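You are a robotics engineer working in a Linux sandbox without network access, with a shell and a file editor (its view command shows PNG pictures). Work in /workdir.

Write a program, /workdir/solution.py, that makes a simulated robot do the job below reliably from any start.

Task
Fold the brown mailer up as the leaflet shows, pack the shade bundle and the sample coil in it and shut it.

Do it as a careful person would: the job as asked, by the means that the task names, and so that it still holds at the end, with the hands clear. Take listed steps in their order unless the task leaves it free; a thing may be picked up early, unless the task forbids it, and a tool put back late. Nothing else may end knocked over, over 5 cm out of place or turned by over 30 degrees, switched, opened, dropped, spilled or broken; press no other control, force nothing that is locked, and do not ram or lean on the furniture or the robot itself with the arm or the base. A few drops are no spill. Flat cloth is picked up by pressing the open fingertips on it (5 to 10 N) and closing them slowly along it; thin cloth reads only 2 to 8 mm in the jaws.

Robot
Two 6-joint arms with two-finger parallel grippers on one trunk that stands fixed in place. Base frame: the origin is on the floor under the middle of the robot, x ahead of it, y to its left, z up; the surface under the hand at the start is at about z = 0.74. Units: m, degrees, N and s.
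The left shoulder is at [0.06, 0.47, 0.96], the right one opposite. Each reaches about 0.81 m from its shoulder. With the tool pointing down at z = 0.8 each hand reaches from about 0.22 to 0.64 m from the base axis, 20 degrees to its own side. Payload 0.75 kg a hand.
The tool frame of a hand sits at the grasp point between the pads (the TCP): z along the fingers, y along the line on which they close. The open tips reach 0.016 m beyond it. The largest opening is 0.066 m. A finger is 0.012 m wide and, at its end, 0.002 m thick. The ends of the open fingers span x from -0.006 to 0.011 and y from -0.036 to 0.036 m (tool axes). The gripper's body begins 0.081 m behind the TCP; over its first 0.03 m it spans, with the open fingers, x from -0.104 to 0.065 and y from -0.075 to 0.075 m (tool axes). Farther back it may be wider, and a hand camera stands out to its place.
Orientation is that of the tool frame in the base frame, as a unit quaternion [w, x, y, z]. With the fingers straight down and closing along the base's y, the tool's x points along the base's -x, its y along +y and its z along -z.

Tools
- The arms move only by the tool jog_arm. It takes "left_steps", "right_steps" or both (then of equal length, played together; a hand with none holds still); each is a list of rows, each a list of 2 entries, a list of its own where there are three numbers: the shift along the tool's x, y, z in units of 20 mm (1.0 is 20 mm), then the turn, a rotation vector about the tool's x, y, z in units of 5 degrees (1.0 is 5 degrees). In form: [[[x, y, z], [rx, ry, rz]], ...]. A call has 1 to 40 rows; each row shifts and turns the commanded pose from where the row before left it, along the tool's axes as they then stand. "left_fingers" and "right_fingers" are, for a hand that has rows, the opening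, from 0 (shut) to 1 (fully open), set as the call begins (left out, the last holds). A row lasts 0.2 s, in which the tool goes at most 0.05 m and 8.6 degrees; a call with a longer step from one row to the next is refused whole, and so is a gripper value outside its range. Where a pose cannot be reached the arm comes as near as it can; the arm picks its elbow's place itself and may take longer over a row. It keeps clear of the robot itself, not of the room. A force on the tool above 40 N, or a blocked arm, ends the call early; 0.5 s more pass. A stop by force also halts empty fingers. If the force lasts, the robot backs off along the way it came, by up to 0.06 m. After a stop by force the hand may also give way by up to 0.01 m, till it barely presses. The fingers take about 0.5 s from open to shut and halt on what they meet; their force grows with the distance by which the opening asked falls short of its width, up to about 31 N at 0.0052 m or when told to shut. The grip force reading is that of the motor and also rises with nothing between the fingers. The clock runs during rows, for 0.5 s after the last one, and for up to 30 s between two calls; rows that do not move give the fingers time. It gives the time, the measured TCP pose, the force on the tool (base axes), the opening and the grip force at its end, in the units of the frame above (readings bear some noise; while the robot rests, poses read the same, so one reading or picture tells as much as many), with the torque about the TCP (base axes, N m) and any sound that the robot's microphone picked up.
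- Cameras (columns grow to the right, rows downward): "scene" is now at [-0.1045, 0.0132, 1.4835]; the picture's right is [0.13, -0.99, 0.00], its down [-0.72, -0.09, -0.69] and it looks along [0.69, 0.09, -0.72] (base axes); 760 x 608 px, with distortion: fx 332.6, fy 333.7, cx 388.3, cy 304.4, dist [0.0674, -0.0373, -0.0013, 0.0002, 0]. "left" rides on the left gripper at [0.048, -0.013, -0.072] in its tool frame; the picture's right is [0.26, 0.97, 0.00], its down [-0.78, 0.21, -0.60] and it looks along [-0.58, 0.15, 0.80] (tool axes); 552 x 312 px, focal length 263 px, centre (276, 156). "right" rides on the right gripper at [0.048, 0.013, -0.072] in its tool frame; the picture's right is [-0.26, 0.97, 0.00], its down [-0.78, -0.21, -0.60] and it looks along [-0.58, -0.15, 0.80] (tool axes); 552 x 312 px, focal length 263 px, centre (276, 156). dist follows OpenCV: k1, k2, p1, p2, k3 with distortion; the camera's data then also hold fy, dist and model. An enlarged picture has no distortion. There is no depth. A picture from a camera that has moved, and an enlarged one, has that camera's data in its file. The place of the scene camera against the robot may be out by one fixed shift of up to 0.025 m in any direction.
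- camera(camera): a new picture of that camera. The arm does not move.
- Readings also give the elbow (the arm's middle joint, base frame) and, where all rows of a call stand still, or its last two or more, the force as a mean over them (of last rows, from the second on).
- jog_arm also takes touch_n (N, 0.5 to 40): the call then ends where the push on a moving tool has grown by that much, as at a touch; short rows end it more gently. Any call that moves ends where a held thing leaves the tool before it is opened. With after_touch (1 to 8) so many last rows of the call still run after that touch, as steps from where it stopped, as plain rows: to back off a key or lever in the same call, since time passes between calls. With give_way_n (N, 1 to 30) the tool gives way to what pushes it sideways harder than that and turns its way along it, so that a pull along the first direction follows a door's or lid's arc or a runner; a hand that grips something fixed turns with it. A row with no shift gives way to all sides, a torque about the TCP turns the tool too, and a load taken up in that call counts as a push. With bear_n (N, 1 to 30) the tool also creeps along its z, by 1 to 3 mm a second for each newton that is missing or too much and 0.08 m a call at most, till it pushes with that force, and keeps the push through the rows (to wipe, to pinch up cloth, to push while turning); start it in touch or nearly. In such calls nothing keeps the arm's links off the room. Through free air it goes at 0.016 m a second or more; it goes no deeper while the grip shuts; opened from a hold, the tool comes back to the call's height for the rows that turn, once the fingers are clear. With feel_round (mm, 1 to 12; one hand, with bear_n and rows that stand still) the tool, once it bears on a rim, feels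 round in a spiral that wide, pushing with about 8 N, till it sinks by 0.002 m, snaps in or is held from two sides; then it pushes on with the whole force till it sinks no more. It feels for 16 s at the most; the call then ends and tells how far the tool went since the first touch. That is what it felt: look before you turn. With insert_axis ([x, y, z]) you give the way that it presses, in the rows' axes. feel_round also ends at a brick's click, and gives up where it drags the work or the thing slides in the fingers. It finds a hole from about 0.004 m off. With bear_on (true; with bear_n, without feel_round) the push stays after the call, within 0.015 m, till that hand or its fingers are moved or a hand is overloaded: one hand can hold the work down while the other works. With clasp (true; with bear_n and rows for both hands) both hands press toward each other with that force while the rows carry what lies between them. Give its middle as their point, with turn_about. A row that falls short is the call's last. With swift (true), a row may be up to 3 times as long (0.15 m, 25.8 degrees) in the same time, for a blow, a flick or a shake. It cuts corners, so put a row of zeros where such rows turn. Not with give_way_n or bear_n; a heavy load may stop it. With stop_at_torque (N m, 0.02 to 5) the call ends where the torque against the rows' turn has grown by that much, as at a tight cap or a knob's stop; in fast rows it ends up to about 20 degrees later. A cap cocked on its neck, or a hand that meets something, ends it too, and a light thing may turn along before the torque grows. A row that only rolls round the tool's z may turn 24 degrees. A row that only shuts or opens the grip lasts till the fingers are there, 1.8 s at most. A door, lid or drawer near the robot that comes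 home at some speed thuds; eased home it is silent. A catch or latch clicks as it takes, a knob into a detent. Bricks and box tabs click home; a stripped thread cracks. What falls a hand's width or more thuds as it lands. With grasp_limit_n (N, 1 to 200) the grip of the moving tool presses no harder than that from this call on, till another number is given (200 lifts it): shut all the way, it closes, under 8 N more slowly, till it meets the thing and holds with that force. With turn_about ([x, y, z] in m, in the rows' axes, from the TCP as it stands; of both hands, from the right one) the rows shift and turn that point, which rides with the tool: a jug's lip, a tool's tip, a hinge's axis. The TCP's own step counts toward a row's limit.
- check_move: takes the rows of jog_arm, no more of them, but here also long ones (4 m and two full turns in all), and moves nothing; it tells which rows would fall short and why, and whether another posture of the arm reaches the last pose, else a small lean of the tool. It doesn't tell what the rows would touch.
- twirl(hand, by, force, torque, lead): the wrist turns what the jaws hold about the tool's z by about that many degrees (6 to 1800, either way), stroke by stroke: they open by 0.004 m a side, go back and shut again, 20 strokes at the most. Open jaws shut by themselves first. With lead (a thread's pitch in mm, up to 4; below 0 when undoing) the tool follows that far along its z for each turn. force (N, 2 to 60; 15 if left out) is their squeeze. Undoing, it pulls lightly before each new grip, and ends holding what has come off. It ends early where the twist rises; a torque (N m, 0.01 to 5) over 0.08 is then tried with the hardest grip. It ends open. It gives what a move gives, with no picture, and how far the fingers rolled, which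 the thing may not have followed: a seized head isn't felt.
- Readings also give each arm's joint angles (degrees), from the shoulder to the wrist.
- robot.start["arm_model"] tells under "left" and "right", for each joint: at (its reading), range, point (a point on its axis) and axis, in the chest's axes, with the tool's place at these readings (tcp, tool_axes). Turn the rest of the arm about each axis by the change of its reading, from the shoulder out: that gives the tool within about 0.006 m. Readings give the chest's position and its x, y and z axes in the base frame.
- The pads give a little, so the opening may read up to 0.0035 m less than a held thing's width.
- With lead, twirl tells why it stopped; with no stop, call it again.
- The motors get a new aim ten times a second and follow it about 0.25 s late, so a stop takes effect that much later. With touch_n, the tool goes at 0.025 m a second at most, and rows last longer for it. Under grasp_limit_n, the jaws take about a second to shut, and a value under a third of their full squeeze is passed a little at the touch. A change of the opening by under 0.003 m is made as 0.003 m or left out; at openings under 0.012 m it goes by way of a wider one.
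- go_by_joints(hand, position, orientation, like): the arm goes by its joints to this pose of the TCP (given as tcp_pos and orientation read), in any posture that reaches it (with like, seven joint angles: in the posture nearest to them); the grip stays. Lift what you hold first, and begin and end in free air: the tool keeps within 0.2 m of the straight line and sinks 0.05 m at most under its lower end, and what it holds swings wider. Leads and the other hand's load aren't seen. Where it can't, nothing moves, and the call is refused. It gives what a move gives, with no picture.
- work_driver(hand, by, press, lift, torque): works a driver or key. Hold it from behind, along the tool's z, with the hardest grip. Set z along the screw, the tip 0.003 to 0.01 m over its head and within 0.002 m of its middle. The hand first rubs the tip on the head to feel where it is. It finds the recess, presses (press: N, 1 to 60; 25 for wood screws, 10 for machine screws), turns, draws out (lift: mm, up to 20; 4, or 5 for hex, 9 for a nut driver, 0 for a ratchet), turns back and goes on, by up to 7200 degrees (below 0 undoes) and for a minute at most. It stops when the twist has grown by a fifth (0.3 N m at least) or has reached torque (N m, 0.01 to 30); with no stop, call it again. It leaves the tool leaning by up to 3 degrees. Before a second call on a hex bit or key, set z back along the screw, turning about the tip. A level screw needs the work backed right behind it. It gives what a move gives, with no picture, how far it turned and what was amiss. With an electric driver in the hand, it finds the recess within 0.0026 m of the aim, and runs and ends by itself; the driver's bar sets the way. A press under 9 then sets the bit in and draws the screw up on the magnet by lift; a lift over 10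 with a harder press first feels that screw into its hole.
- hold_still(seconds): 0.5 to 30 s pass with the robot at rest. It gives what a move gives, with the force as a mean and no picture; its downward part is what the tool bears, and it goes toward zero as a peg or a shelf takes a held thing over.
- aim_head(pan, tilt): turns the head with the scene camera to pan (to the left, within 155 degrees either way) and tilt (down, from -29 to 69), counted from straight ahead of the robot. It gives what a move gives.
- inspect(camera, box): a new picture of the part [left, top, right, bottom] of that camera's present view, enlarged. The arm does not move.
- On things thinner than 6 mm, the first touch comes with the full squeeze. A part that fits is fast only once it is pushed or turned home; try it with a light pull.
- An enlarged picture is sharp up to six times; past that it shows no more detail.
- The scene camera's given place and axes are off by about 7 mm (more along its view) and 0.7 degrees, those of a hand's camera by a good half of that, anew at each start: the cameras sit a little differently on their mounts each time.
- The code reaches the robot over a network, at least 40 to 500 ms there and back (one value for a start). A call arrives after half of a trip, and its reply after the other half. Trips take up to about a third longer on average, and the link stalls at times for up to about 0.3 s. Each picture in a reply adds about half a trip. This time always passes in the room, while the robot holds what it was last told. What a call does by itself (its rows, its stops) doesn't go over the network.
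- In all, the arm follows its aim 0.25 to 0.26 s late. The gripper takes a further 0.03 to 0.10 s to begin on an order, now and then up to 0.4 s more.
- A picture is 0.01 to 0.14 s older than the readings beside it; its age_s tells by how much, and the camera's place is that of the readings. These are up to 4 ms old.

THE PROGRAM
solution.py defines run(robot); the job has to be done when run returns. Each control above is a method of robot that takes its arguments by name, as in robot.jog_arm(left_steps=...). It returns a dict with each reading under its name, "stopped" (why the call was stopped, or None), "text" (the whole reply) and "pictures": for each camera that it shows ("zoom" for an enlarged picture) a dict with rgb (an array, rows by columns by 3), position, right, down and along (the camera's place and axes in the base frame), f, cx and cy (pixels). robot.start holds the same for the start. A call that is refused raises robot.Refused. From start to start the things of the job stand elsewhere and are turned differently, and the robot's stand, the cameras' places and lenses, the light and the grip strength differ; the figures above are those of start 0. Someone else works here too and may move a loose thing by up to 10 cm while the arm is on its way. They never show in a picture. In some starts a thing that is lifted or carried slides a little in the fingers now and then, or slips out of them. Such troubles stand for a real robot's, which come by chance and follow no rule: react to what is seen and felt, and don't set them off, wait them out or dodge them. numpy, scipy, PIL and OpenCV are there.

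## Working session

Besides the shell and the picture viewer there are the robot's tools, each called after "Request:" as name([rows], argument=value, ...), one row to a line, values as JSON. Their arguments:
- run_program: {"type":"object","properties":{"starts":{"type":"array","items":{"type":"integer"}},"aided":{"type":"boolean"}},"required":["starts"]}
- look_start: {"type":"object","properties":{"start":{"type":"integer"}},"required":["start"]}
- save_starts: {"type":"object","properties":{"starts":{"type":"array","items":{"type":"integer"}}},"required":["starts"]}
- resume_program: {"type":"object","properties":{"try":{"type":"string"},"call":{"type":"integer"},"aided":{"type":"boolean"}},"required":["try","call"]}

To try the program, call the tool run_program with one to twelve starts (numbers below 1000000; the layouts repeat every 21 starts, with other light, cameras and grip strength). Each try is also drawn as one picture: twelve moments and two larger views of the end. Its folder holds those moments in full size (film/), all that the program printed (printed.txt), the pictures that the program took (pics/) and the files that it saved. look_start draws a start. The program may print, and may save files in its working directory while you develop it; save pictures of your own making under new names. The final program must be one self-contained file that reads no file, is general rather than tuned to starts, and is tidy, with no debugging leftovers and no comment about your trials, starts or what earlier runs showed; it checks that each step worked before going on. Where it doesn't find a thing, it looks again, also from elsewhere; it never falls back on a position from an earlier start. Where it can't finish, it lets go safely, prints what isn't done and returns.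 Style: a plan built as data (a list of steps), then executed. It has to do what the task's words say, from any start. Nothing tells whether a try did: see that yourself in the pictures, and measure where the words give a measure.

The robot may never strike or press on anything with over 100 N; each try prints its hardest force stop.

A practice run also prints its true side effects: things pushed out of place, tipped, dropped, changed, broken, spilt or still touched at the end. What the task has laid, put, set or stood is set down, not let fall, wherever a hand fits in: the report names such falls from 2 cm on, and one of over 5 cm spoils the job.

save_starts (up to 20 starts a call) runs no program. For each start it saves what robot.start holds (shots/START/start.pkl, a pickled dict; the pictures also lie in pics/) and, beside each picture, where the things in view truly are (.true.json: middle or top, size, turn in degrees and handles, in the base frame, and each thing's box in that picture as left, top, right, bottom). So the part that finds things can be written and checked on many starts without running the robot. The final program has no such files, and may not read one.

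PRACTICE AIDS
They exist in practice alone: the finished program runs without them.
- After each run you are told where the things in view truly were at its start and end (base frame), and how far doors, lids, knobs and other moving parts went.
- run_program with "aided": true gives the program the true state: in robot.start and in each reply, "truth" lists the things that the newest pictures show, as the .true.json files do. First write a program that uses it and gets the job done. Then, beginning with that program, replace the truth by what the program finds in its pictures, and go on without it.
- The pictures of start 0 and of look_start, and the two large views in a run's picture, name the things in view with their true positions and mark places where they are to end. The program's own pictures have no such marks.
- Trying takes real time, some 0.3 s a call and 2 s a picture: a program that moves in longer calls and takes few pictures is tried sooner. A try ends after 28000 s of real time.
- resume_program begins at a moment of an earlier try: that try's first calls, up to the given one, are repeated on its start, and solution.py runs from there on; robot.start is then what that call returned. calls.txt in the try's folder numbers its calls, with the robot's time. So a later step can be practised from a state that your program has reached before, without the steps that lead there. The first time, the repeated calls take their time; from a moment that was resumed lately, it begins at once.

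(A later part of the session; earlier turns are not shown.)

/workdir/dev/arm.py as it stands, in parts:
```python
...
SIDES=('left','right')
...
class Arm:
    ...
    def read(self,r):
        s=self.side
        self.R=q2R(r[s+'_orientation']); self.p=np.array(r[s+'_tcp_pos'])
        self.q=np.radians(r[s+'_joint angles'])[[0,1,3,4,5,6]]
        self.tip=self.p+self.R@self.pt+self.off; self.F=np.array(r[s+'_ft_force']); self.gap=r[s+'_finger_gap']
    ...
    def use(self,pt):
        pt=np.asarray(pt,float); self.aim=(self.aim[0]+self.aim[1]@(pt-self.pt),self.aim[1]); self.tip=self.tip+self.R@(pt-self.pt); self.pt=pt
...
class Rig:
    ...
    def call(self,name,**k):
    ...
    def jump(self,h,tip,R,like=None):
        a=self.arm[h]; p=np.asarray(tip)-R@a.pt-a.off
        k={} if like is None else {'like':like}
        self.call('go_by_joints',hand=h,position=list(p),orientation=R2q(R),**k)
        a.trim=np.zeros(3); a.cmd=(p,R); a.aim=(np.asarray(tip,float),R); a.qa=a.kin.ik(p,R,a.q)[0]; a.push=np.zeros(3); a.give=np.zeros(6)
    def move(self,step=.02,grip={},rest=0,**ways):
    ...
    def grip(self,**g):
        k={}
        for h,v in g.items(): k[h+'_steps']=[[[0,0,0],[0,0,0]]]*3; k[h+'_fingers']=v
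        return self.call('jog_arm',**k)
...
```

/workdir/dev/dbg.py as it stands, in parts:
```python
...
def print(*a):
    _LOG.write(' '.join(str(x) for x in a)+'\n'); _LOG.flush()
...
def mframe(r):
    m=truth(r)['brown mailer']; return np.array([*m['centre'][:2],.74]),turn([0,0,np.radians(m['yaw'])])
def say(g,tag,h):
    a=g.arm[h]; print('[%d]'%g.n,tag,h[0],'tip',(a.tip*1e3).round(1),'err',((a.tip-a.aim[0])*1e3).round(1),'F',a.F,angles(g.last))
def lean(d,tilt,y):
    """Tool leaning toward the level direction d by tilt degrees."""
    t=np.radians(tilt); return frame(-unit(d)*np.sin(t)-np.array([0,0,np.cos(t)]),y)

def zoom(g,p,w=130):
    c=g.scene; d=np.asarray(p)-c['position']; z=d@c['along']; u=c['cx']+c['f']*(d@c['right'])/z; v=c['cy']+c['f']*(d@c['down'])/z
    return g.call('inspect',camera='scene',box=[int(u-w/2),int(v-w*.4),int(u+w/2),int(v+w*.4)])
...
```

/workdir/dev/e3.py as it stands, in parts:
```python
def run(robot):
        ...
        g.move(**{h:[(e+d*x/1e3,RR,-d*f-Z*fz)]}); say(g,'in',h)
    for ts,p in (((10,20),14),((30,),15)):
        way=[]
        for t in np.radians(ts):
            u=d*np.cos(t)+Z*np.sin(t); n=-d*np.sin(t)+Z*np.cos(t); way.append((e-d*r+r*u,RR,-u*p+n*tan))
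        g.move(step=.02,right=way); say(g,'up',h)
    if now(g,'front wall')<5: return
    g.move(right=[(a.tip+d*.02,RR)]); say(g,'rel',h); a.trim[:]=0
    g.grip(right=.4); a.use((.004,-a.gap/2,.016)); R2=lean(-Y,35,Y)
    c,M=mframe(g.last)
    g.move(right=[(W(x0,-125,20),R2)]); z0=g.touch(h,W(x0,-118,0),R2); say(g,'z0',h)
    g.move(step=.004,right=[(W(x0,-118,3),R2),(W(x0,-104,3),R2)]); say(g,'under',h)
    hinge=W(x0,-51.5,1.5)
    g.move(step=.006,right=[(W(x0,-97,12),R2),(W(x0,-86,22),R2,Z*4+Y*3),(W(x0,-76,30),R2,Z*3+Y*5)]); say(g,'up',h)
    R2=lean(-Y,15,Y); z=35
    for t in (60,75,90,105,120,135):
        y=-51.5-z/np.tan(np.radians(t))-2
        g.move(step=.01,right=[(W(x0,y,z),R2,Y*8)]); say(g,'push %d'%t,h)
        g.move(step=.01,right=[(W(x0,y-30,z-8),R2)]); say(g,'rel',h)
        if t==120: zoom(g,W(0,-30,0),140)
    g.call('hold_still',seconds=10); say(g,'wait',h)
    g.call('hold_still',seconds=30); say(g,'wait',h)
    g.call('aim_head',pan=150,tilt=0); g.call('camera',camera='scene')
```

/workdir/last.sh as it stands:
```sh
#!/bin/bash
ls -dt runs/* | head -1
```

```bash
cd /workdir; d=$(./last.sh); echo $d; tail -n +4 $d/log.txt
```

```text
runs/024_start9
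[10] down r tip [ 278.1 -106.7  741.8] err [-0.6 -3.2  0.8] F [-2.  -2.9  8.2] M[0.375, -0.029, 0.741] -38.0 t0 
[11] in r tip [ 280.9 -102.9  741.8] err [-0.3 -2.5  0.1] F [-7.  -9.7 10. ] M[0.375, -0.029, 0.741] -38.0 t0 
[12] in r tip [284.3 -98.4 741.8] err [ 0.7 -1.1 -0. ] F [-5.6 -8.3  5.4] M[0.375, -0.029, 0.741] -38.0 t0 
[13] in r tip [284.8 -97.8 742.1] err [ 1.2 -0.5  0.3] F [-7.7 -9.6 -1.6] M[0.375, -0.029, 0.741] -38.0 t0 
[14] in r tip [287.5 -96.4 742.3] err [3.8 0.8 0.5] F [-6.8 -8.4 -1.8] M[0.377, -0.027, 0.741] -38.0 t0 
[15] up r tip [289.  -94.9 758.2] err [ 3.2 -0.4 -3.6] F [-7.5 -9.8 -5.2] M[0.378, -0.027, 0.742] -37.0 t1 F=14 B=1
[16] up r tip [290.7 -92.6 765.5] err [ 2.2 -1.6 -5.6] F [ -7.8 -11.4  -3.8] M[0.378, -0.027, 0.742] -37.0 t0 F=23
[17] rel r tip [ 278.2 -109.8  764.6] err [-0.1 -1.4 -0.9] F [ 4.1  5.  -3.7] M[0.378, -0.027, 0.741] -37.0 t0 F=6
```

```bash
cd /workdir; python3 - <<'E'
s=open('dev/e3.py').read()
i=s.index("    g.grip(right=.4)"); j=s.index("    R2=lean(-Y,15,Y); z=35")
s=s[:i]+"""    g.grip(right=.4); a.use((.004,-a.gap/2,.016)); R2=lean(-Y,20,Y)
    c,M=mframe(g.last); e=W(x0,-110,2)
    g.move(right=[(e+d*.016+Z*.02,R2),(e+d*.008+Z*.006,R2),(e+d*.003,R2),(e-d*.002,R2,-d*6)]); say(g,'under',h)
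    for ts,p in (((10,20),8),((30,40),7),((50,60),4)):
        way=[]
        for t in np.radians(ts):
            u=d*np.cos(t)+Z*np.sin(t); n=-d*np.sin(t)+Z*np.cos(t); way.append((e-d*r+(r-.002-t*.012)*u-n*.004,R2,-u*p+n*tan))
        g.move(step=.02,right=way); say(g,'up',h)
"""+s[j:]
open('dev/e3.py','w').write(s)
E
cat dev/base.py dev/arm.py dev/dbg.py dev/e3.py > solution.py
```

```text
(no output)
```

Request:
run_program(starts=[9], aided=true)

```text
start 9: the program ran to its end; ended at 93 s after 39 calls; force stops 0; side effects: mailer is still touched; mailer front is still touched; picture: runs/025_start9/film.png
truly, at the start (base frame, m): brown mailer middle [0.375, -0.029, 0.741], turned -38.0 degrees; shade bundle middle [0.354, -0.317, 0.748], turned -120.0 degrees; brown mailer inside top [0.378, -0.026, 0.743], turned -38.0 degrees; sample coil middle [0.368, 0.335, 0.749], turned -146.0 degrees; brown mailer right front ear middle [0.415, -0.161, 0.741], turned to -0.0 degrees (shut 90.0, open 0.0); brown mailer front wall middle [0.326, -0.092, 0.741], turned to 0.0 degrees (shut 90.0, open 0.0); brown mailer left back ear middle [0.335, 0.103, 0.741], turned to 0.0 degrees (shut 90.0, open 0.0); brown mailer right outer wall middle [0.472, -0.104, 0.741], turned to -0.0 degrees (shut 90.0, open 0.0); brown mailer left lid wing middle [0.392, 0.162, 0.741], turned to 0.0 degrees (shut 90.0, open 0.0); brown mailer right wall top middle [0.498, -0.124, 0.741], turned to -0.0 degrees (shut 90.0, open 0.0); brown mailer left wall top middle [0.252, 0.067, 0.741], turned to -0.0 degrees (shut 90.0, open 0.0); brown mailer left outer wall middle [0.278, 0.047, 0.741], turned to -0.0 degrees (shut 90.0, open 0.0); brown mailer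 left inner wall middle [0.227, 0.087, 0.741], turned to -0.0 degrees (shut 90.0, open 0.0); brown mailer right inner wall middle [0.523, -0.144, 0.741], turned to -0.0 degrees (shut 90.0, open 0.0); brown mailer back wall middle [0.425, 0.035, 0.741], turned to -0.0 degrees (shut 90.0, open 0.0); brown mailer lid middle [0.474, 0.098, 0.741], turned to -0.0 degrees (shut 90.0, open 0.0)
truly, at the end (base frame, m): brown mailer middle [0.378, -0.028, 0.741], turned -37.0 degrees; brown mailer inside top [0.38, -0.025, 0.743], turned -37.0 degrees; sample coil middle [0.368, 0.335, 0.749], turned -146.0 degrees; brown mailer front wall middle [0.349, -0.067, 0.77], turned to 97.6 degrees (shut 90.0, open 0.0); brown mailer back wall middle [0.426, 0.037, 0.742], turned to 0.1 degrees (shut 90.0, open 0.0); brown mailer left front ear middle [0.259, 0.0, 0.769], turned to -0.9 degrees (shut 90.0, open 0.0); brown mailer left back ear middle [0.335, 0.103, 0.742], turned to 0.1 degrees (shut 90.0, open 0.0); brown mailer left outer wall middle [0.279, 0.045, 0.742], turned to 0.1 degrees (shut 90.0, open 0.0); brown mailer lid middle [0.474, 0.1, 0.742], turned to -0.1 degrees (shut 90.0, open 0.0); brown mailer right front ear middle [0.439, -0.134, 0.769], turned to -0.9 degrees (shut 90.0, open 0.0); brown mailer right back ear middle [0.515, -0.032, 0.742], turned to 0.1 degrees (shut 90.0, open 0.0); brown mailer left wall top middle [0.253, 0.065, 0.742], turned to -0.0 degrees (shut 90.0, open 0.0); brown mailer left lid wing middle [0.391, 0.162, 0.742], turned to 0.0 degrees (shut 90.0, open 0.0); brown mailer right outer wall middle [0.476, -0.102, 0.742], turned to 0.0 degrees (shut 90.0, open 0.0); brown mailer right lid wing middle [0.557, 0.038, 0.742],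 turned to -0.0 degrees (shut 90.0, open 0.0); brown mailer left inner wall middle [0.227, 0.084, 0.742], turned to -0.0 degrees (shut 90.0, open 0.0)
truly, parts that move: brown mailer right front ear turns from 90 (shut) to 0 (open) degrees: -0 at the start, -4.3 to -0 on the way, -0.9 at the end; brown mailer front wall turns from 90 (shut) to 0 (open) degrees: 0 at the start, 0 to 137.6 on the way, 97.6 at the end; brown mailer left back ear turns from 90 (shut) to 0 (open) degrees: 0 at the start, 0 to 0.1 on the way, 0.1 at the end; brown mailer right outer wall turns from 90 (shut) to 0 (open) degrees: -0 at the start, -0 to 0.1 on the way, 0 at the end; brown mailer left lid wing turns from 90 (shut) to 0 (open) degrees: 0 at the start, 0 to 0 on the way, 0 at the end; brown mailer right wall top turns from 90 (shut) to 0 (open) degrees: -0 at the start, -0 to -0 on the way, -0 at the end; brown mailer left wall top turns from 90 (shut) to 0 (open) degrees: -0 at the start, -0 to -0 on the way, -0 at the end; brown mailer left outer wall turns from 90 (shut) to 0 (open) degrees: -0 at the start, -0 to 0.3 on the way, 0.1 at the end
```

```bash
cd /workdir; d=$(./last.sh); echo $d; tail -n +9 $d/log.txt
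```

```text
runs/025_start9
[15] up r tip [287.5 -95.6 757.8] err [ 1.6 -1.2 -4. ] F [ -8.7 -11.1  -5.2] M[0.376, -0.028, 0.742] -37.0 t0 F=15
[16] up r tip [291.8 -92.3 765.9] err [ 3.4 -1.3 -5.2] F [-2.4 -2.8 -5.1] M[0.378, -0.028, 0.741] -37.0 t0 F=10
[17] rel r tip [ 280.  -108.4  765.3] err [ 0.4 -0.4 -0.6] F [ 2.6  3.8 -3.1] M[0.378, -0.028, 0.741] -37.0 t0 F=4
[19] under r tip [288.5 -96.5 743.9] err [-0.6 -0.3  1.9] F [ -8.9 -12.3  10. ] M[0.378, -0.028, 0.741] -37.0 t0 F=4
[20] up r tip [290.4 -94.8 752. ] err [-2.4 -3.3 -4.2] F [ -8.3 -10.   -4.1] M[0.378, -0.028, 0.741] -37.0 t0 F=14
[21] up r tip [300.2 -82.7 767.7] err [ 0.6  0.  -2.2] F [-5.3 -5.2 -4.1] M[0.378, -0.028, 0.742] -37.0 t0 F=41
[22] up r tip [309.4 -70.7 777.5] err [ 1.2  1.1 -0.5] F [-6.6 -7.9  1.4] M[0.378, -0.028, 0.741] -37.0 t0 F=59
[23] push 60 r tip [313.5 -64.1 777.6] err [3.8 4.7 2.6] F [-6.7 -8.1  2. ] M[0.378, -0.028, 0.741] -37.0 t0 F=68
[24] rel r tip [290.8 -92.5 767.8] err [-0.9  0.2  0.8] F [ 1.8  5.  -2. ] M[0.378, -0.028, 0.741] -37.0 t0 F=32
[25] push 75 r tip [316.9 -58.8 777.4] err [0.7 1.4 2.4] F [ -5.8 -10.1   2.6] M[0.378, -0.028, 0.741] -37.0 t0 F=75
[26] rel r tip [297.5 -83.9 767.2] err [-0.7  0.2  0.2] F [ 2.5  4.9 -2.9] M[0.378, -0.028, 0.741] -37.0 t0 F=40
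[27] push 90 r tip [324.  -50.2 776. ] err [2.2 2.5 1. ] F [ -6.7 -10.4   1.8] M[0.378, -0.028, 0.741] -37.0 t0 F=93
[28] rel r tip [304.8 -75.6 767. ] err [ 1.   1.1 -0. ] F [ 4.2  3.8 -2.6] M[0.378, -0.028, 0.741] -37.0 t0 F=52
[29] push 105 r tip [326.6 -45.6 773.6] err [-0.9 -0.4 -1.4] F [ -7.7 -10.3   0.4] M[0.378, -0.028, 0.742] -37.0 t0 F=103
[30] rel r tip [309.2 -68.7 766.5] err [-0.3  0.4 -0.5] F [ 3.   4.4 -2.2] M[0.378, -0.028, 0.741] -37.0 t0 F=60
[31] push 120 r tip [335.9 -33.8 775.1] err [1.9 2.7 0.1] F [-6.4 -9.   1.8] M[0.378, -0.028, 0.741] -37.0 t0 F=126
[32] rel r tip [317.3 -59.8 767.1] err [1.3 0.7 0.1] F [ 3.2  4.1 -2.4] M[0.378, -0.028, 0.741] -37.0 t0 F=71
[34] push 135 r tip [343.3 -24.7 775.3] err [0.4 0.  0.3] F [-10.1 -13.7   4.1] M[0.378, -0.028, 0.741] -37.0 t0 F=138 Lfe=-4 Rfe=-4
[35] rel r tip [326.7 -46.9 769.6] err [1.8 1.8 2.6] F [1.4 3.6 0. ] M[0.378, -0.028, 0.741] -37.0 t0 F=105 Lfe=-1 Rfe=-1
[36] wait r tip [325.  -48.6 769. ] err [0.2 0.1 2. ] F [ 1.2  0.2 -1.2] M[0.378, -0.028, 0.741] -37.0 t0 F=100 Lfe=-1 Rfe=-1
[37] wait r tip [324.2 -49.9 769.3] err [-0.6 -1.3  2.3] F [-0.3 -1.9 -1.1] M[0.378, -0.028, 0.741] -37.0 t0 F=98 Lfe=-1 Rfe=-1
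```

```bash
cd /workdir; tail -8 runs/025_start9/calls.txt | cut -c1-150; cat > dev/e6.py <<'E'
import pickle
def run(robot):
    print(list(robot.start.keys()))
    if 'arm_model' not in robot.start: robot.start['arm_model']=pickle.load(open('/workdir/shots/9/start.pkl','rb'))['arm_model']
    g=Rig(robot); g.call('camera',camera='scene'); g.call('hold_still',seconds=.5); c,M=mframe(g.last); W=lambda x,y,z:c+M@np.array([x,y,z])/1e3
    X,Y,Z=M.T; h='right'; x0=-30; a=g.arm[h]; a.use((.004,-a.gap/2,.016)); R2=lean(-Y,15,Y); say(g,'start',h)
    g.move(step=.01,right=[(W(x0,-60,35),R2),(W(x0,-90,35),R2),(W(x0,-115,30),R2)]); say(g,'rel',h)
    for s in (2,10,30): g.call('hold_still',seconds=s); say(g,'wait',h)
    g.move(step=.01,right=[(W(x0,-80,30),R2),(W(x0,-40,30),R2,Y*8),(W(x0,-22,27),R2,Y*8)]); say(g,'push',h)
    g.call('hold_still',seconds=30); say(g,'wait',h)
    g.move(step=.01,right=[(W(x0,-60,35),R2),(W(x0,-90,35),R2),(W(x0,-115,30),R2)]); say(g,'rel',h)
    for s in (2,10,30): g.call('hold_still',seconds=s); say(g,'wait',h)
E
cat dev/base.py dev/arm.py dev/dbg.py dev/e6.py > solution.py
```

```text
32 45.1 s jog_arm
33 45.4 s inspect
34 47.2 s jog_arm
35 48.7 s jog_arm
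36 59.4 s hold_still
37 90.1 s hold_still
38 93.1 s aim_head
39 93.3 s camera
```

Request:
resume_program(try="runs/025_start9", call=34, aided=true)

```text
start 9: the program ran to its end; ended at 176 s after 12 calls; force stops 0; side effects: mailer is still touched; mailer front is still touched; picture: runs/026_start9/film.png
truly, at the start (base frame, m): brown mailer middle [0.375, -0.029, 0.741], turned -38.0 degrees; shade bundle middle [0.354, -0.317, 0.748], turned -120.0 degrees; brown mailer inside top [0.378, -0.026, 0.743], turned -38.0 degrees; sample coil middle [0.368, 0.335, 0.749], turned -146.0 degrees; brown mailer right front ear middle [0.415, -0.161, 0.741], turned to -0.0 degrees (shut 90.0, open 0.0); brown mailer front wall middle [0.326, -0.092, 0.741], turned to 0.0 degrees (shut 90.0, open 0.0); brown mailer left back ear middle [0.335, 0.103, 0.741], turned to 0.0 degrees (shut 90.0, open 0.0); brown mailer right outer wall middle [0.472, -0.104, 0.741], turned to -0.0 degrees (shut 90.0, open 0.0); brown mailer left lid wing middle [0.392, 0.162, 0.741], turned to 0.0 degrees (shut 90.0, open 0.0); brown mailer right wall top middle [0.498, -0.124, 0.741], turned to -0.0 degrees (shut 90.0, open 0.0); brown mailer left wall top middle [0.252, 0.067, 0.741], turned to -0.0 degrees (shut 90.0, open 0.0); brown mailer left outer wall middle [0.278, 0.047, 0.741], turned to -0.0 degrees (shut 90.0, open 0.0); brown mailer left inner wall middle [0.227, 0.087, 0.741], turned to -0.0 degrees (shut 90.0, open 0.0); brown mailer right inner wall middle [0.523, -0.144, 0.741], turned to -0.0 degrees (shut 90.0, open 0.0); brown mailer back wall middle [0.425, 0.035, 0.741], turned to -0.0 degrees (shut 90.0, open 0.0); brown mailer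 lid middle [0.474, 0.098, 0.741], turned to -0.0 degrees (shut 90.0, open 0.0)
truly, at the end (base frame, m): brown mailer middle [0.379, -0.028, 0.741], turned -37.0 degrees; shade bundle middle [0.354, -0.317, 0.748], turned -120.0 degrees; brown mailer inside top [0.382, -0.024, 0.743], turned -37.0 degrees; sample coil middle [0.368, 0.335, 0.749], turned -146.0 degrees; brown mailer front wall middle [0.337, -0.084, 0.763], turned to 48.7 degrees (shut 90.0, open 0.0); brown mailer back wall middle [0.428, 0.038, 0.742], turned to 0.1 degrees (shut 90.0, open 0.0); brown mailer left front ear middle [0.246, -0.019, 0.761], turned to -6.4 degrees (shut 90.0, open 0.0); brown mailer left back ear middle [0.336, 0.103, 0.742], turned to 0.1 degrees (shut 90.0, open 0.0); brown mailer left outer wall middle [0.281, 0.046, 0.742], turned to 0.5 degrees (shut 90.0, open 0.0); brown mailer lid middle [0.475, 0.101, 0.742], turned to -0.1 degrees (shut 90.0, open 0.0); brown mailer right back ear middle [0.517, -0.03, 0.742], turned to 0.3 degrees (shut 90.0, open 0.0); brown mailer left wall top middle [0.254, 0.065, 0.742], turned to 0.0 degrees (shut 90.0, open 0.0); brown mailer right front ear middle [0.427, -0.152, 0.761], turned to -6.4 degrees (shut 90.0, open 0.0); brown mailer left lid wing middle [0.392, 0.163, 0.742], turned to -0.0 degrees (shut 90.0, open 0.0); brown mailer right outer wall middle [0.478, -0.101, 0.742], turned to 0.4 degrees (shut 90.0, open 0.0); brown mailer left inner wall middle [0.228, 0.084, 0.742], turned to 0.0 degrees (shut 90.0, open 0.0)
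truly, parts that move: brown mailer right front ear turns from 90 (shut) to 0 (open) degrees: -0 at the start, -27.9 to -0 on the way, -6.4 at the end; brown mailer front wall turns from 90 (shut) to 0 (open) degrees: 0 at the start, 0 to 146.6 on the way, 48.7 at the end; brown mailer left back ear turns from 90 (shut) to 0 (open) degrees: 0 at the start, 0 to 0.1 on the way, 0.1 at the end; brown mailer right outer wall turns from 90 (shut) to 0 (open) degrees: -0 at the start, -0 to 0.6 on the way, 0.4 at the end; brown mailer left lid wing turns from 90 (shut) to 0 (open) degrees: 0 at the start, 0 to 0 on the way, -0 at the end; brown mailer right wall top turns from 90 (shut) to 0 (open) degrees: -0 at the start, -0 to -0 on the way, -0 at the end; brown mailer left wall top turns from 90 (shut) to 0 (open) degrees: -0 at the start, -0 to 0.1 on the way, 0 at the end; brown mailer left outer wall turns from 90 (shut) to 0 (open) degrees: -0 at the start, -0 to 0.7 on the way, 0.5 at the end
```

```bash
cd /workdir; d=$(./last.sh); echo $d; cat $d/log.txt
```

```text
runs/026_start9
['stopped', 'text', 'time_s', 'left_tcp_pos', 'left_orientation', 'left_ft_force', 'left_moment', 'left_finger_gap', 'left_grasp_force', 'left_joint angles', 'left_elbow', 'right_tcp_pos', 'right_orientation', 'right_ft_force', 'right_moment', 'right_finger_gap', 'right_grasp_force', 'right_joint angles', 'right_elbow', "right joints allow a turn about the tool's z of", 'chest position', 'chest axes', 'head pan, tilt', 'truth', 'pictures', 'arm_model']
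[2] start r tip [345.  -23.2 777. ] err [2.1 1.7 1.9] F [ -7.2 -10.5   4.5] M[0.378, -0.028, 0.741] -37.0 t0 F=138 Lfe=-7 Rfe=-7
[3] rel r tip [294.9 -96.3 769. ] err [10.1  5.5 -1. ] F [ 4.6  4.9 -3. ] M[0.378, -0.028, 0.741] -37.0 t0 F=46 Lfe=-1 Rfe=-1
[4] wait r tip [294.6 -96.6 769. ] err [ 9.8  5.2 -1. ] F [ 4.5  4.7 -1.5] M[0.378, -0.028, 0.741] -37.0 t0 F=46 Lfe=-1 Rfe=-1
[5] wait r tip [294.2 -97.3 769.7] err [ 9.4  4.5 -0.3] F [ 1.9  2.8 -1.7] M[0.378, -0.029, 0.741] -37.0 t0 F=46 Lfe=-1 Rfe=-1
[6] wait r tip [293.2 -97.2 770.6] err [8.4 4.5 0.6] F [ 0.9  1.2 -0.1] M[0.377, -0.029, 0.741] -37.0 t0 F=47 Lfe=-1 Rfe=-1
[7] push r tip [348.9 -24.9 768.7] err [8.1 2.6 1.7] F [-13.7 -18.4   8.8] M[0.381, -0.025, 0.741] -36.0 t0 F=143 Lfe=-15 Lo=1 Rfe=-15 Ro=1
[8] wait r tip [351.5 -22.3 767.7] err [10.7  5.2  0.7] F [ -7.9 -10.3   5.3] M[0.382, -0.024, 0.741] -36.0 t0 F=147 Lfe=-28 Lo=1 Rfe=-28 Ro=1
[9] rel r tip [295.6 -93.5 770.3] err [10.7  8.3  0.3] F [ 3.9  4.9 -2.6] M[0.38, -0.026, 0.741] -37.0 t0 F=48 Lfe=-6 Rfe=-6
[10] wait r tip [295.3 -93.9 770.4] err [10.4  7.9  0.4] F [ 3.7  5.1 -2.4] M[0.38, -0.026, 0.741] -37.0 t0 F=48 Lfe=-6 Rfe=-6
[11] wait r tip [294.9 -94.4 770.7] err [10.   7.4  0.7] F [ 2.6  1.  -0.6] M[0.38, -0.027, 0.741] -37.0 t0 F=47 Lfe=-6 Rfe=-6
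[12] wait r tip [294.  -94.4 771.7] err [9.1 7.4 1.7] F [ 2.1  0.6 -0.7] M[0.379, -0.028, 0.741] -37.0 t0 F=49 Lfe=-6 Rfe=-6
```

```bash
cd /workdir; cat > dev/e6.py <<'E'
def run(robot):
    g=Rig(robot); g.call('camera',camera='scene'); g.call('hold_still',seconds=.5); c,M=mframe(g.last); W=lambda x,y,z:c+M@np.array([x,y,z])/1e3
    X,Y,Z=M.T; h='right'; x0=-30; a=g.arm[h]; a.use((.004,-a.gap/2,.016)); R2=lean(-Y,15,Y); say(g,'start',h)
    g.move(step=.01,right=[(W(x0,-60,35),R2),(W(x0,-80,35),R2)]); say(g,'rel',h)
    g.grip(right=1); a.use((.004,-a.gap/2,.016)); say(g,'open',h)
    g.move(step=.01,right=[(W(x0,-125,35),R2)]); say(g,'rel',h); a.trim+=a.aim[0]-a.tip
    for s in (2,10,30): g.call('hold_still',seconds=s); say(g,'wait',h)
    g.move(step=.01,right=[(W(x0,-90,30),R2)]);g.grip(right=.4); a.use((.004,-a.gap/2,.016))
    g.move(step=.01,right=[(W(x0,-70,30),R2),(W(x0,-40,30),R2,Y*8),(W(x0,-22,27),R2,Y*8)]); say(g,'push',h)
    g.call('hold_still',seconds=30); say(g,'wait',h)
    g.move(step=.01,right=[(W(x0,-60,35),R2),(W(x0,-80,35),R2)]); say(g,'rel',h)
    g.grip(right=1); a.use((.004,-a.gap/2,.016)); say(g,'open',h)
    g.move(step=.01,right=[(W(x0,-125,35),R2)]); say(g,'rel',h)
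    for s in (2,10,30): g.call('hold_still',seconds=s); say(g,'wait',h)
E
cat dev/base.py dev/arm.py dev/dbg.py dev/e6.py > solution.py
```

```text
(no output)
```

Request:
resume_program(try="runs/025_start9", call=34, aided=true)

```text
start 9: the program ran to its end; ended at 183 s after 18 calls; force stops 0; side effects: mailer is still touched; picture: runs/027_start9/film.png
truly, at the start (base frame, m): brown mailer middle [0.375, -0.029, 0.741], turned -38.0 degrees; shade bundle middle [0.354, -0.317, 0.748], turned -120.0 degrees; brown mailer inside top [0.378, -0.026, 0.743], turned -38.0 degrees; sample coil middle [0.368, 0.335, 0.749], turned -146.0 degrees; brown mailer right front ear middle [0.415, -0.161, 0.741], turned to -0.0 degrees (shut 90.0, open 0.0); brown mailer front wall middle [0.326, -0.092, 0.741], turned to 0.0 degrees (shut 90.0, open 0.0); brown mailer left back ear middle [0.335, 0.103, 0.741], turned to 0.0 degrees (shut 90.0, open 0.0); brown mailer right outer wall middle [0.472, -0.104, 0.741], turned to -0.0 degrees (shut 90.0, open 0.0); brown mailer left lid wing middle [0.392, 0.162, 0.741], turned to 0.0 degrees (shut 90.0, open 0.0); brown mailer right wall top middle [0.498, -0.124, 0.741], turned to -0.0 degrees (shut 90.0, open 0.0); brown mailer left wall top middle [0.252, 0.067, 0.741], turned to -0.0 degrees (shut 90.0, open 0.0); brown mailer left outer wall middle [0.278, 0.047, 0.741], turned to -0.0 degrees (shut 90.0, open 0.0); brown mailer left inner wall middle [0.227, 0.087, 0.741], turned to -0.0 degrees (shut 90.0, open 0.0); brown mailer right inner wall middle [0.523, -0.144, 0.741], turned to -0.0 degrees (shut 90.0, open 0.0); brown mailer back wall middle [0.425, 0.035, 0.741], turned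 to -0.0 degrees (shut 90.0, open 0.0); brown mailer lid middle [0.474, 0.098, 0.741], turned to -0.0 degrees (shut 90.0, open 0.0)
truly, at the end (base frame, m): brown mailer middle [0.377, -0.03, 0.741], turned -36.0 degrees; shade bundle middle [0.354, -0.317, 0.748], turned -120.0 degrees; brown mailer inside top [0.38, -0.027, 0.743], turned -36.0 degrees; sample coil middle [0.368, 0.335, 0.749], turned -146.0 degrees; brown mailer back wall middle [0.425, 0.035, 0.742], turned to 0.1 degrees (shut 90.0, open 0.0); brown mailer front wall middle [0.343, -0.077, 0.77], turned to 76.7 degrees (shut 90.0, open 0.0); brown mailer left back ear middle [0.334, 0.101, 0.742], turned to 0.1 degrees (shut 90.0, open 0.0); brown mailer left front ear middle [0.252, -0.01, 0.769], turned to -0.5 degrees (shut 90.0, open 0.0); brown mailer left outer wall middle [0.278, 0.043, 0.742], turned to 0.1 degrees (shut 90.0, open 0.0); brown mailer lid middle [0.473, 0.099, 0.742], turned to -0.1 degrees (shut 90.0, open 0.0); brown mailer right back ear middle [0.515, -0.033, 0.742], turned to 0.1 degrees (shut 90.0, open 0.0); brown mailer left wall top middle [0.252, 0.063, 0.742], turned to -0.0 degrees (shut 90.0, open 0.0); brown mailer left lid wing middle [0.389, 0.161, 0.742], turned to -0.0 degrees (shut 90.0, open 0.0); brown mailer right front ear middle [0.433, -0.143, 0.769], turned to -0.5 degrees (shut 90.0, open 0.0); brown mailer right outer wall middle [0.476, -0.103, 0.742], turned to 0.0 degrees (shut 90.0, open 0.0); brown mailer right lid wing middle [0.556, 0.038, 0.742], turned to -0.0 degrees (shut 90.0, open 0.0)
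truly, parts that move: brown mailer right front ear turns from 90 (shut) to 0 (open) degrees: -0 at the start, -13.4 to -0 on the way, -0.5 at the end; brown mailer front wall turns from 90 (shut) to 0 (open) degrees: 0 at the start, 0 to 141.3 on the way, 76.7 at the end; brown mailer left back ear turns from 90 (shut) to 0 (open) degrees: 0 at the start, 0 to 0.1 on the way, 0.1 at the end; brown mailer right outer wall turns from 90 (shut) to 0 (open) degrees: -0 at the start, -0 to -0 on the way, 0 at the end; brown mailer left lid wing turns from 90 (shut) to 0 (open) degrees: 0 at the start, 0 to 0 on the way, -0 at the end; brown mailer right wall top turns from 90 (shut) to 0 (open) degrees: -0 at the start, -0 to -0 on the way, -0 at the end; brown mailer left wall top turns from 90 (shut) to 0 (open) degrees: -0 at the start, -0 to -0 on the way, -0 at the end; brown mailer left outer wall turns from 90 (shut) to 0 (open) degrees: -0 at the start, -0 to 0.1 on the way, 0.1 at the end
```

```bash
cd /workdir; d=$(./last.sh); echo $d; cat $d/log.txt
```

```text
runs/027_start9
[2] start r tip [345.  -23.2 777. ] err [2.1 1.7 1.9] F [ -7.2 -10.5   4.5] M[0.378, -0.028, 0.741] -37.0 t0 F=138 Lfe=-7 Rfe=-7
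[3] rel r tip [314.8 -68.4 773.9] err [ 8.9  5.4 -1.1] F [ 4.4  4.7 -3.4] M[0.378, -0.028, 0.741] -37.0 t0 F=75 Lfe=-1 Rfe=-1
[4] open r tip [303.2 -83.7 768.8] err [ 8.7  5.2 -1.1] F [ 2.7  4.2 -1.9] M[0.378, -0.028, 0.741] -37.0 t0 F=75 Lfe=-1 Rfe=-1
[5] rel r tip [ 287.  -104.3  772.8] err [ 8.2  5.5 -2.2] F [ 0.9  3.7 -2.6] M[0.378, -0.028, 0.741] -37.0 t0 F=75 Lfe=-1 Rfe=-1
[6] wait r tip [ 286.5 -104.5  773. ] err [ 7.7  5.3 -2. ] F [ 1.7  2.9 -2.7] M[0.378, -0.028, 0.741] -37.0 t0 F=75 Lfe=-1 Rfe=-1
[7] wait r tip [ 286.1 -104.   773.7] err [ 7.2  5.7 -1.3] F [ 0.5  2.1 -1.3] M[0.378, -0.028, 0.741] -37.0 t0 F=75 Lfe=-1 Rfe=-1
[8] wait r tip [ 286.1 -103.7  775.9] err [7.2 6.1 0.9] F [-0.1  0.7 -0.2] M[0.377, -0.029, 0.741] -37.0 t0 F=75 Lfe=-1 Rfe=-1
[11] push r tip [341.  -28.  771.9] err [ 0.2 -0.5  4.9] F [-10.4 -14.    5.5] M[0.377, -0.029, 0.741] -37.0 t0 F=138 Lfe=-6 Rfe=-6
[12] wait r tip [343.3 -25.5 771.4] err [2.5 2.  4.4] F [-7.1 -7.3  3.5] M[0.378, -0.029, 0.741] -37.0 t0 F=141 Lfe=-13 Rfe=-13
[13] rel r tip [306.9 -73.5 778.4] err [1.  0.4 3.4] F [ 3.3  5.6 -2.7] M[0.378, -0.029, 0.741] -37.0 t0 F=82
[14] open r tip [294.1 -89.4 772.9] err [-0.2 -0.1  3. ] F [ 0.3  1.4 -3. ] M[0.378, -0.029, 0.741] -37.0 t0 F=82
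[15] rel r tip [ 280.7 -110.3  776.4] err [ 1.9 -0.5  1.4] F [ 3.2  4.2 -1.9] M[0.378, -0.029, 0.741] -37.0 t0 F=77
[16] wait r tip [ 280.3 -110.7  776.6] err [ 1.5 -0.9  1.6] F [ 3.6  3.7 -1.7] M[0.378, -0.029, 0.741] -37.0 t0 F=77
[17] wait r tip [ 279.7 -110.8  777.2] err [ 0.9 -1.   2.2] F [ 1.6  2.  -2.6] M[0.378, -0.029, 0.741] -37.0 t0 F=77
[18] wait r tip [ 278.7 -110.5  778.7] err [-0.1 -0.7  3.7] F [ 1.7  0.8 -1.2] M[0.377, -0.03, 0.741] -36.0 t0 F=77
```

```bash
cd /workdir
tail -3 runs/026_start9/calls.txt; cat > dev/e6.py <<'E'
def run(robot):
    g=Rig(robot); g.call('camera',camera='scene'); g.call('hold_still',seconds=.5); c,M=mframe(g.last); W=lambda x,y,z:c+M@np.array([x,y,z])/1e3
    X,Y,Z=M.T; h='right'; x0=-30; a=g.arm[h]; a.use((.004,-a.gap/2,.016)); R2=lean(-Y,15,Y); say(g,'start',h)
    g.grip(right=1); a.use((.004,-a.gap/2,.016)); say(g,'open',h)
    g.move(step=.01,right=[(W(x0,-108,35),R2)]); say(g,'rel',h)
    for y in (-135,-145,-155,-165):
        g.move(step=.01,right=[(W(x0,y,12),R2)]); say(g,'pull',h)
        g.move(step=.01,right=[(W(x0,-112,22),R2)]); say(g,'rel',h)
E
cat dev/base.py dev/arm.py dev/dbg.py dev/e6.py > solution.py
```

```text
44 134.6 s hold_still
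45 145.3 s hold_still
46 176.0 s hold_still
```

Request:
resume_program(try="runs/026_start9", call=44, aided=true)

```text
start 9: the program ran to its end; ended at 152 s after 12 calls; force stops 0; side effects: mailer is still touched; picture: runs/028_start9/film.png
truly, at the start (base frame, m): brown mailer middle [0.375, -0.029, 0.741], turned -38.0 degrees; shade bundle middle [0.354, -0.317, 0.748], turned -120.0 degrees; brown mailer inside top [0.378, -0.026, 0.743], turned -38.0 degrees; sample coil middle [0.368, 0.335, 0.749], turned -146.0 degrees; brown mailer right front ear middle [0.415, -0.161, 0.741], turned to -0.0 degrees (shut 90.0, open 0.0); brown mailer front wall middle [0.326, -0.092, 0.741], turned to 0.0 degrees (shut 90.0, open 0.0); brown mailer left back ear middle [0.335, 0.103, 0.741], turned to 0.0 degrees (shut 90.0, open 0.0); brown mailer right outer wall middle [0.472, -0.104, 0.741], turned to -0.0 degrees (shut 90.0, open 0.0); brown mailer left lid wing middle [0.392, 0.162, 0.741], turned to 0.0 degrees (shut 90.0, open 0.0); brown mailer right wall top middle [0.498, -0.124, 0.741], turned to -0.0 degrees (shut 90.0, open 0.0); brown mailer left wall top middle [0.252, 0.067, 0.741], turned to -0.0 degrees (shut 90.0, open 0.0); brown mailer left outer wall middle [0.278, 0.047, 0.741], turned to -0.0 degrees (shut 90.0, open 0.0); brown mailer left inner wall middle [0.227, 0.087, 0.741], turned to -0.0 degrees (shut 90.0, open 0.0); brown mailer right inner wall middle [0.523, -0.144, 0.741], turned to -0.0 degrees (shut 90.0, open 0.0); brown mailer back wall middle [0.425, 0.035, 0.741], turned to -0.0 degrees (shut 90.0, open 0.0); brown mailer lid middle [0.474, 0.098, 0.741], turned to -0.0 degrees (shut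 90.0, open 0.0)
truly, at the end (base frame, m): brown mailer middle [0.377, -0.029, 0.741], turned -37.0 degrees; shade bundle middle [0.354, -0.317, 0.748], turned -120.0 degrees; brown mailer inside top [0.38, -0.026, 0.743], turned -37.0 degrees; sample coil middle [0.368, 0.335, 0.749], turned -146.0 degrees; brown mailer front wall middle [0.337, -0.084, 0.766], turned to 55.7 degrees (shut 90.0, open 0.0); brown mailer back wall middle [0.426, 0.036, 0.742], turned to 0.1 degrees (shut 90.0, open 0.0); brown mailer left front ear middle [0.245, -0.018, 0.763], turned to -8.4 degrees (shut 90.0, open 0.0); brown mailer left back ear middle [0.335, 0.102, 0.742], turned to 0.1 degrees (shut 90.0, open 0.0); brown mailer left outer wall middle [0.279, 0.044, 0.742], turned to 0.4 degrees (shut 90.0, open 0.0); brown mailer lid middle [0.473, 0.099, 0.742], turned to -0.1 degrees (shut 90.0, open 0.0); brown mailer right back ear middle [0.515, -0.033, 0.742], turned to 0.3 degrees (shut 90.0, open 0.0); brown mailer left wall top middle [0.252, 0.064, 0.742], turned to 0.0 degrees (shut 90.0, open 0.0); brown mailer right front ear middle [0.425, -0.153, 0.763], turned to -8.4 degrees (shut 90.0, open 0.0); brown mailer left lid wing middle [0.391, 0.161, 0.742], turned to -0.0 degrees (shut 90.0, open 0.0); brown mailer right outer wall middle [0.476, -0.103, 0.742], turned to 0.3 degrees (shut 90.0, open 0.0); brown mailer left inner wall middle [0.227, 0.083, 0.742], turned to 0.0 degrees (shut 90.0, open 0.0)
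truly, parts that move: brown mailer right front ear turns from 90 (shut) to 0 (open) degrees: -0 at the start, -27.9 to -0 on the way, -8.4 at the end; brown mailer front wall turns from 90 (shut) to 0 (open) degrees: 0 at the start, 0 to 146.6 on the way, 55.7 at the end; brown mailer left back ear turns from 90 (shut) to 0 (open) degrees: 0 at the start, 0 to 0.1 on the way, 0.1 at the end; brown mailer right outer wall turns from 90 (shut) to 0 (open) degrees: -0 at the start, -0 to 0.6 on the way, 0.3 at the end; brown mailer left lid wing turns from 90 (shut) to 0 (open) degrees: 0 at the start, 0 to 0 on the way, -0 at the end; brown mailer right wall top turns from 90 (shut) to 0 (open) degrees: -0 at the start, -0 to -0 on the way, -0 at the end; brown mailer left wall top turns from 90 (shut) to 0 (open) degrees: -0 at the start, -0 to 0.1 on the way, 0 at the end; brown mailer left outer wall turns from 90 (shut) to 0 (open) degrees: -0 at the start, -0 to 0.7 on the way, 0.4 at the end
```

```bash
cd /workdir; d=$(./last.sh); echo $d; cat $d/log.txt; python3 - <<'E'
import json
for i in range(20):
    import glob
    T={t['name']:t for f in glob.glob('shots/%d/pics/*.true.json'%i) for t in json.load(open(f))['things']}
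    print(i,*[(T[k]['centre'][:2],T[k]['yaw']) if k in T else None for k in ('brown mailer','shade bundle','sample coil')])
E
```

```text
runs/028_start9
[2] start r tip [295.3 -93.6 770.4] err [-0.2 -0.1  0. ] F [ 4.6  4.3 -1. ] M[0.38, -0.026, 0.741] -37.0 t0 F=47 Lfe=-6 Rfe=-6
[3] open r tip [ 282.7 -109.3  764.2] err [-1.3 -0.7 -0.4] F [ 3.   2.7 -2.1] M[0.38, -0.027, 0.741] -37.0 t0 F=69 Lfe=-10 Rfe=-10
[4] rel r tip [287.8 -96.8 775.5] err [-3.2 -2.6  0.5] F [-2.6 -5.   0.4] M[0.38, -0.027, 0.741] -37.0 t0 F=69 Lfe=-10 Rfe=-10
[5] pull r tip [ 274.  -114.2  755.9] err [-0.8  1.5  3.9] F [ 3.9  4.  -1. ] M[0.38, -0.027, 0.741] -37.0 t0 F=53 Lfe=-8 Rfe=-8
[6] rel r tip [284.3 -99.3 762.9] err [-4.4 -1.9  0.9] F [-3.3 -3.2  1.9] M[0.38, -0.027, 0.741] -37.0 t0 F=69 Lfe=-10 Rfe=-10
[7] pull r tip [ 267.  -123.1  756. ] err [-1.8  0.7  4. ] F [ 4.6  6.1 -2.1] M[0.379, -0.028, 0.741] -37.0 t0 F=42 Lfe=-5 Rfe=-5
[8] rel r tip [ 285.3 -100.8  763.4] err [-3.4 -3.4  1.4] F [-2.7 -4.   1.6] M[0.379, -0.028, 0.741] -37.0 t0 F=68 Lfe=-10 Rfe=-10
[9] pull r tip [ 261.8 -130.4  754.8] err [-1.   1.4  2.8] F [ 3.9  4.4 -1.9] M[0.378, -0.029, 0.741] -37.0 t0 F=34 Lfe=-4 Rfe=-4
[10] rel r tip [ 283.3 -100.5  762.1] err [-5.3 -3.1  0.1] F [-3.8 -4.2  1.5] M[0.378, -0.029, 0.741] -37.0 t0 F=62 Lfe=-10 Rfe=-10
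[11] pull r tip [ 255.3 -138.8  754.5] err [-1.5  0.9  2.5] F [ 3.7  4.7 -1.5] M[0.377, -0.029, 0.741] -37.0 t0 F=28 Lfe=-3 Rfe=-3
[12] rel r tip [282.3 -99.5 761.9] err [-6.3 -2.1 -0.1] F [-2.9 -4.3  1.3] M[0.377, -0.029, 0.741] -37.0 t0 F=56 Lfe=-8 Rfe=-8
0 ([0.385, -0.103], -122.0) ([0.428, -0.404], -104.0) ([0.318, 0.335], 111.0)
1 ([0.38, 0.037], -148.0) ([0.279, -0.205], 177.0) ([0.384, 0.309], 29.0)
2 ([0.341, -0.035], -90.0) ([0.622, -0.321], -50.0) ([0.448, 0.323], 30.0)
3 ([0.486, -0.029], 126.0) ([0.402, -0.304], 145.0) ([0.43, 0.284], 172.0)
4 ([0.382, -0.009], -58.0) ([0.287, -0.243], 109.0) ([0.445, 0.433], -172.0)
5 ([0.462, 0.013], 83.0) ([0.423, -0.354], -77.0) ([0.374, 0.308], -168.0)
6 ([0.385, 0.01], -161.0) ([0.477, -0.371], -12.0) ([0.44, 0.273], -125.0)
7 ([0.361, 0.077], -104.0) ([0.481, -0.249], 151.0) ([0.553, 0.372], 158.0)
8 ([0.364, -0.09], -120.0) ([0.342, -0.406], 142.0) ([0.317, 0.314], -49.0)
9 ([0.375, -0.029], -38.0) ([0.354, -0.317], -120.0) ([0.368, 0.335], -146.0)
10 ([0.341, -0.02], -39.0) ([0.369, -0.254], -65.0) ([0.433, 0.377], 45.0)
11 ([0.485, 0.015], 73.0) ([0.377, -0.266], 27.0) ([0.35, 0.295], -9.0)
12 ([0.401, 0.007], -43.0) ([0.534, -0.311], -62.0) ([0.325, 0.315], 19.0)
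13 ([0.334, -0.081], -118.0) ([0.396, -0.364], -169.0) ([0.505, 0.374], -166.0)
14 ([0.446, -0.015], 124.0) ([0.421, -0.378], 159.0) ([0.476, 0.289], -86.0)
15 ([0.393, 0.064], 28.0) ([0.56, -0.28], -24.0) ([0.507, 0.28], 57.0)
16 ([0.428, 0.073], 89.0) ([0.321, -0.32], -51.0) ([0.399, 0.38], -148.0)
17 ([0.398, 0.115], -87.0) ([0.34, -0.301], 80.0) ([0.516, 0.324], 1.0)
18 ([0.365, -0.017], 138.0) ([0.504, -0.343], 154.0) ([0.425, 0.289], 170.0)
19 ([0.381, -0.117], -133.0) ([0.4, -0.408], -52.0) ([0.401, 0.346], 3.0)
```

```bash
cd /workdir
cat > dev/e7.py <<'E'
import pickle
def run(robot):
    g=Rig(robot); D=[]; c,M=mframe(robot.start); mid=c+M@[0,.06,0]
    park={'left':((.33,.36,.92),lean((0,1,0),0,(0,1,0))),'right':((.33,-.36,.92),lean((0,1,0),0,(0,1,0)))}
    for h in SIDES: g.jump(h,*park[h])
    g.call('aim_head',pan=0,tilt=55)
    g.scene=g.call('camera',camera='scene')['pictures']['scene']; D.append(('scene',g.scene))
    D.append(('zoom',zoom(g,mid,230)['pictures']['zoom']))
    for dx,dy in ((-.1,-.1),(.1,-.1),(-.1,.1),(.1,.1)): D.append(('zoom',zoom(g,mid+[dx,dy,0],127)['pictures']['zoom']))
    for h,s in (('left',1),('right',-1)):
        for p,d,t,y in (((.36,.02,.80),(0,1,0),10,(0,1,0)),((.36,.02,.80),(0,1,0),10,(1,0,0)),((.36,.02,.80),(0,1,0),10,(-1,0,0)),((.36,.0,.80),(.3,1,0),50,(1,0,0)),((.33,.1,.80),(1,0,0),25,(0,1,0)),((.42,.1,.80),(-1,0,0),15,(0,1,0)),((.36,.05,.88),(-1,0,0),0,(0,1,0))):
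            m=np.array([1,s,1]); R=lean(np.array(d)*m,t,np.array(y)*[s,1,1])
            if t==50 and R[2,0]>0: R=R*[-1,-1,1]
            g.jump(h,np.array(p)*m,R); r=g.call('camera',camera=h); a=g.arm[h]
            D.append((h,r['pictures'][h],a.p,a.R,a.q))
        g.jump(h,*park[h])
    pickle.dump((D,robot.start['truth']),open('D.pkl','wb'))
    g.call('aim_head',pan=150,tilt=0); g.call('camera',camera='scene')
E
cat dev/base.py dev/arm.py dev/dbg.py dev/e7.py > solution.py
```

```text
(no output)
```

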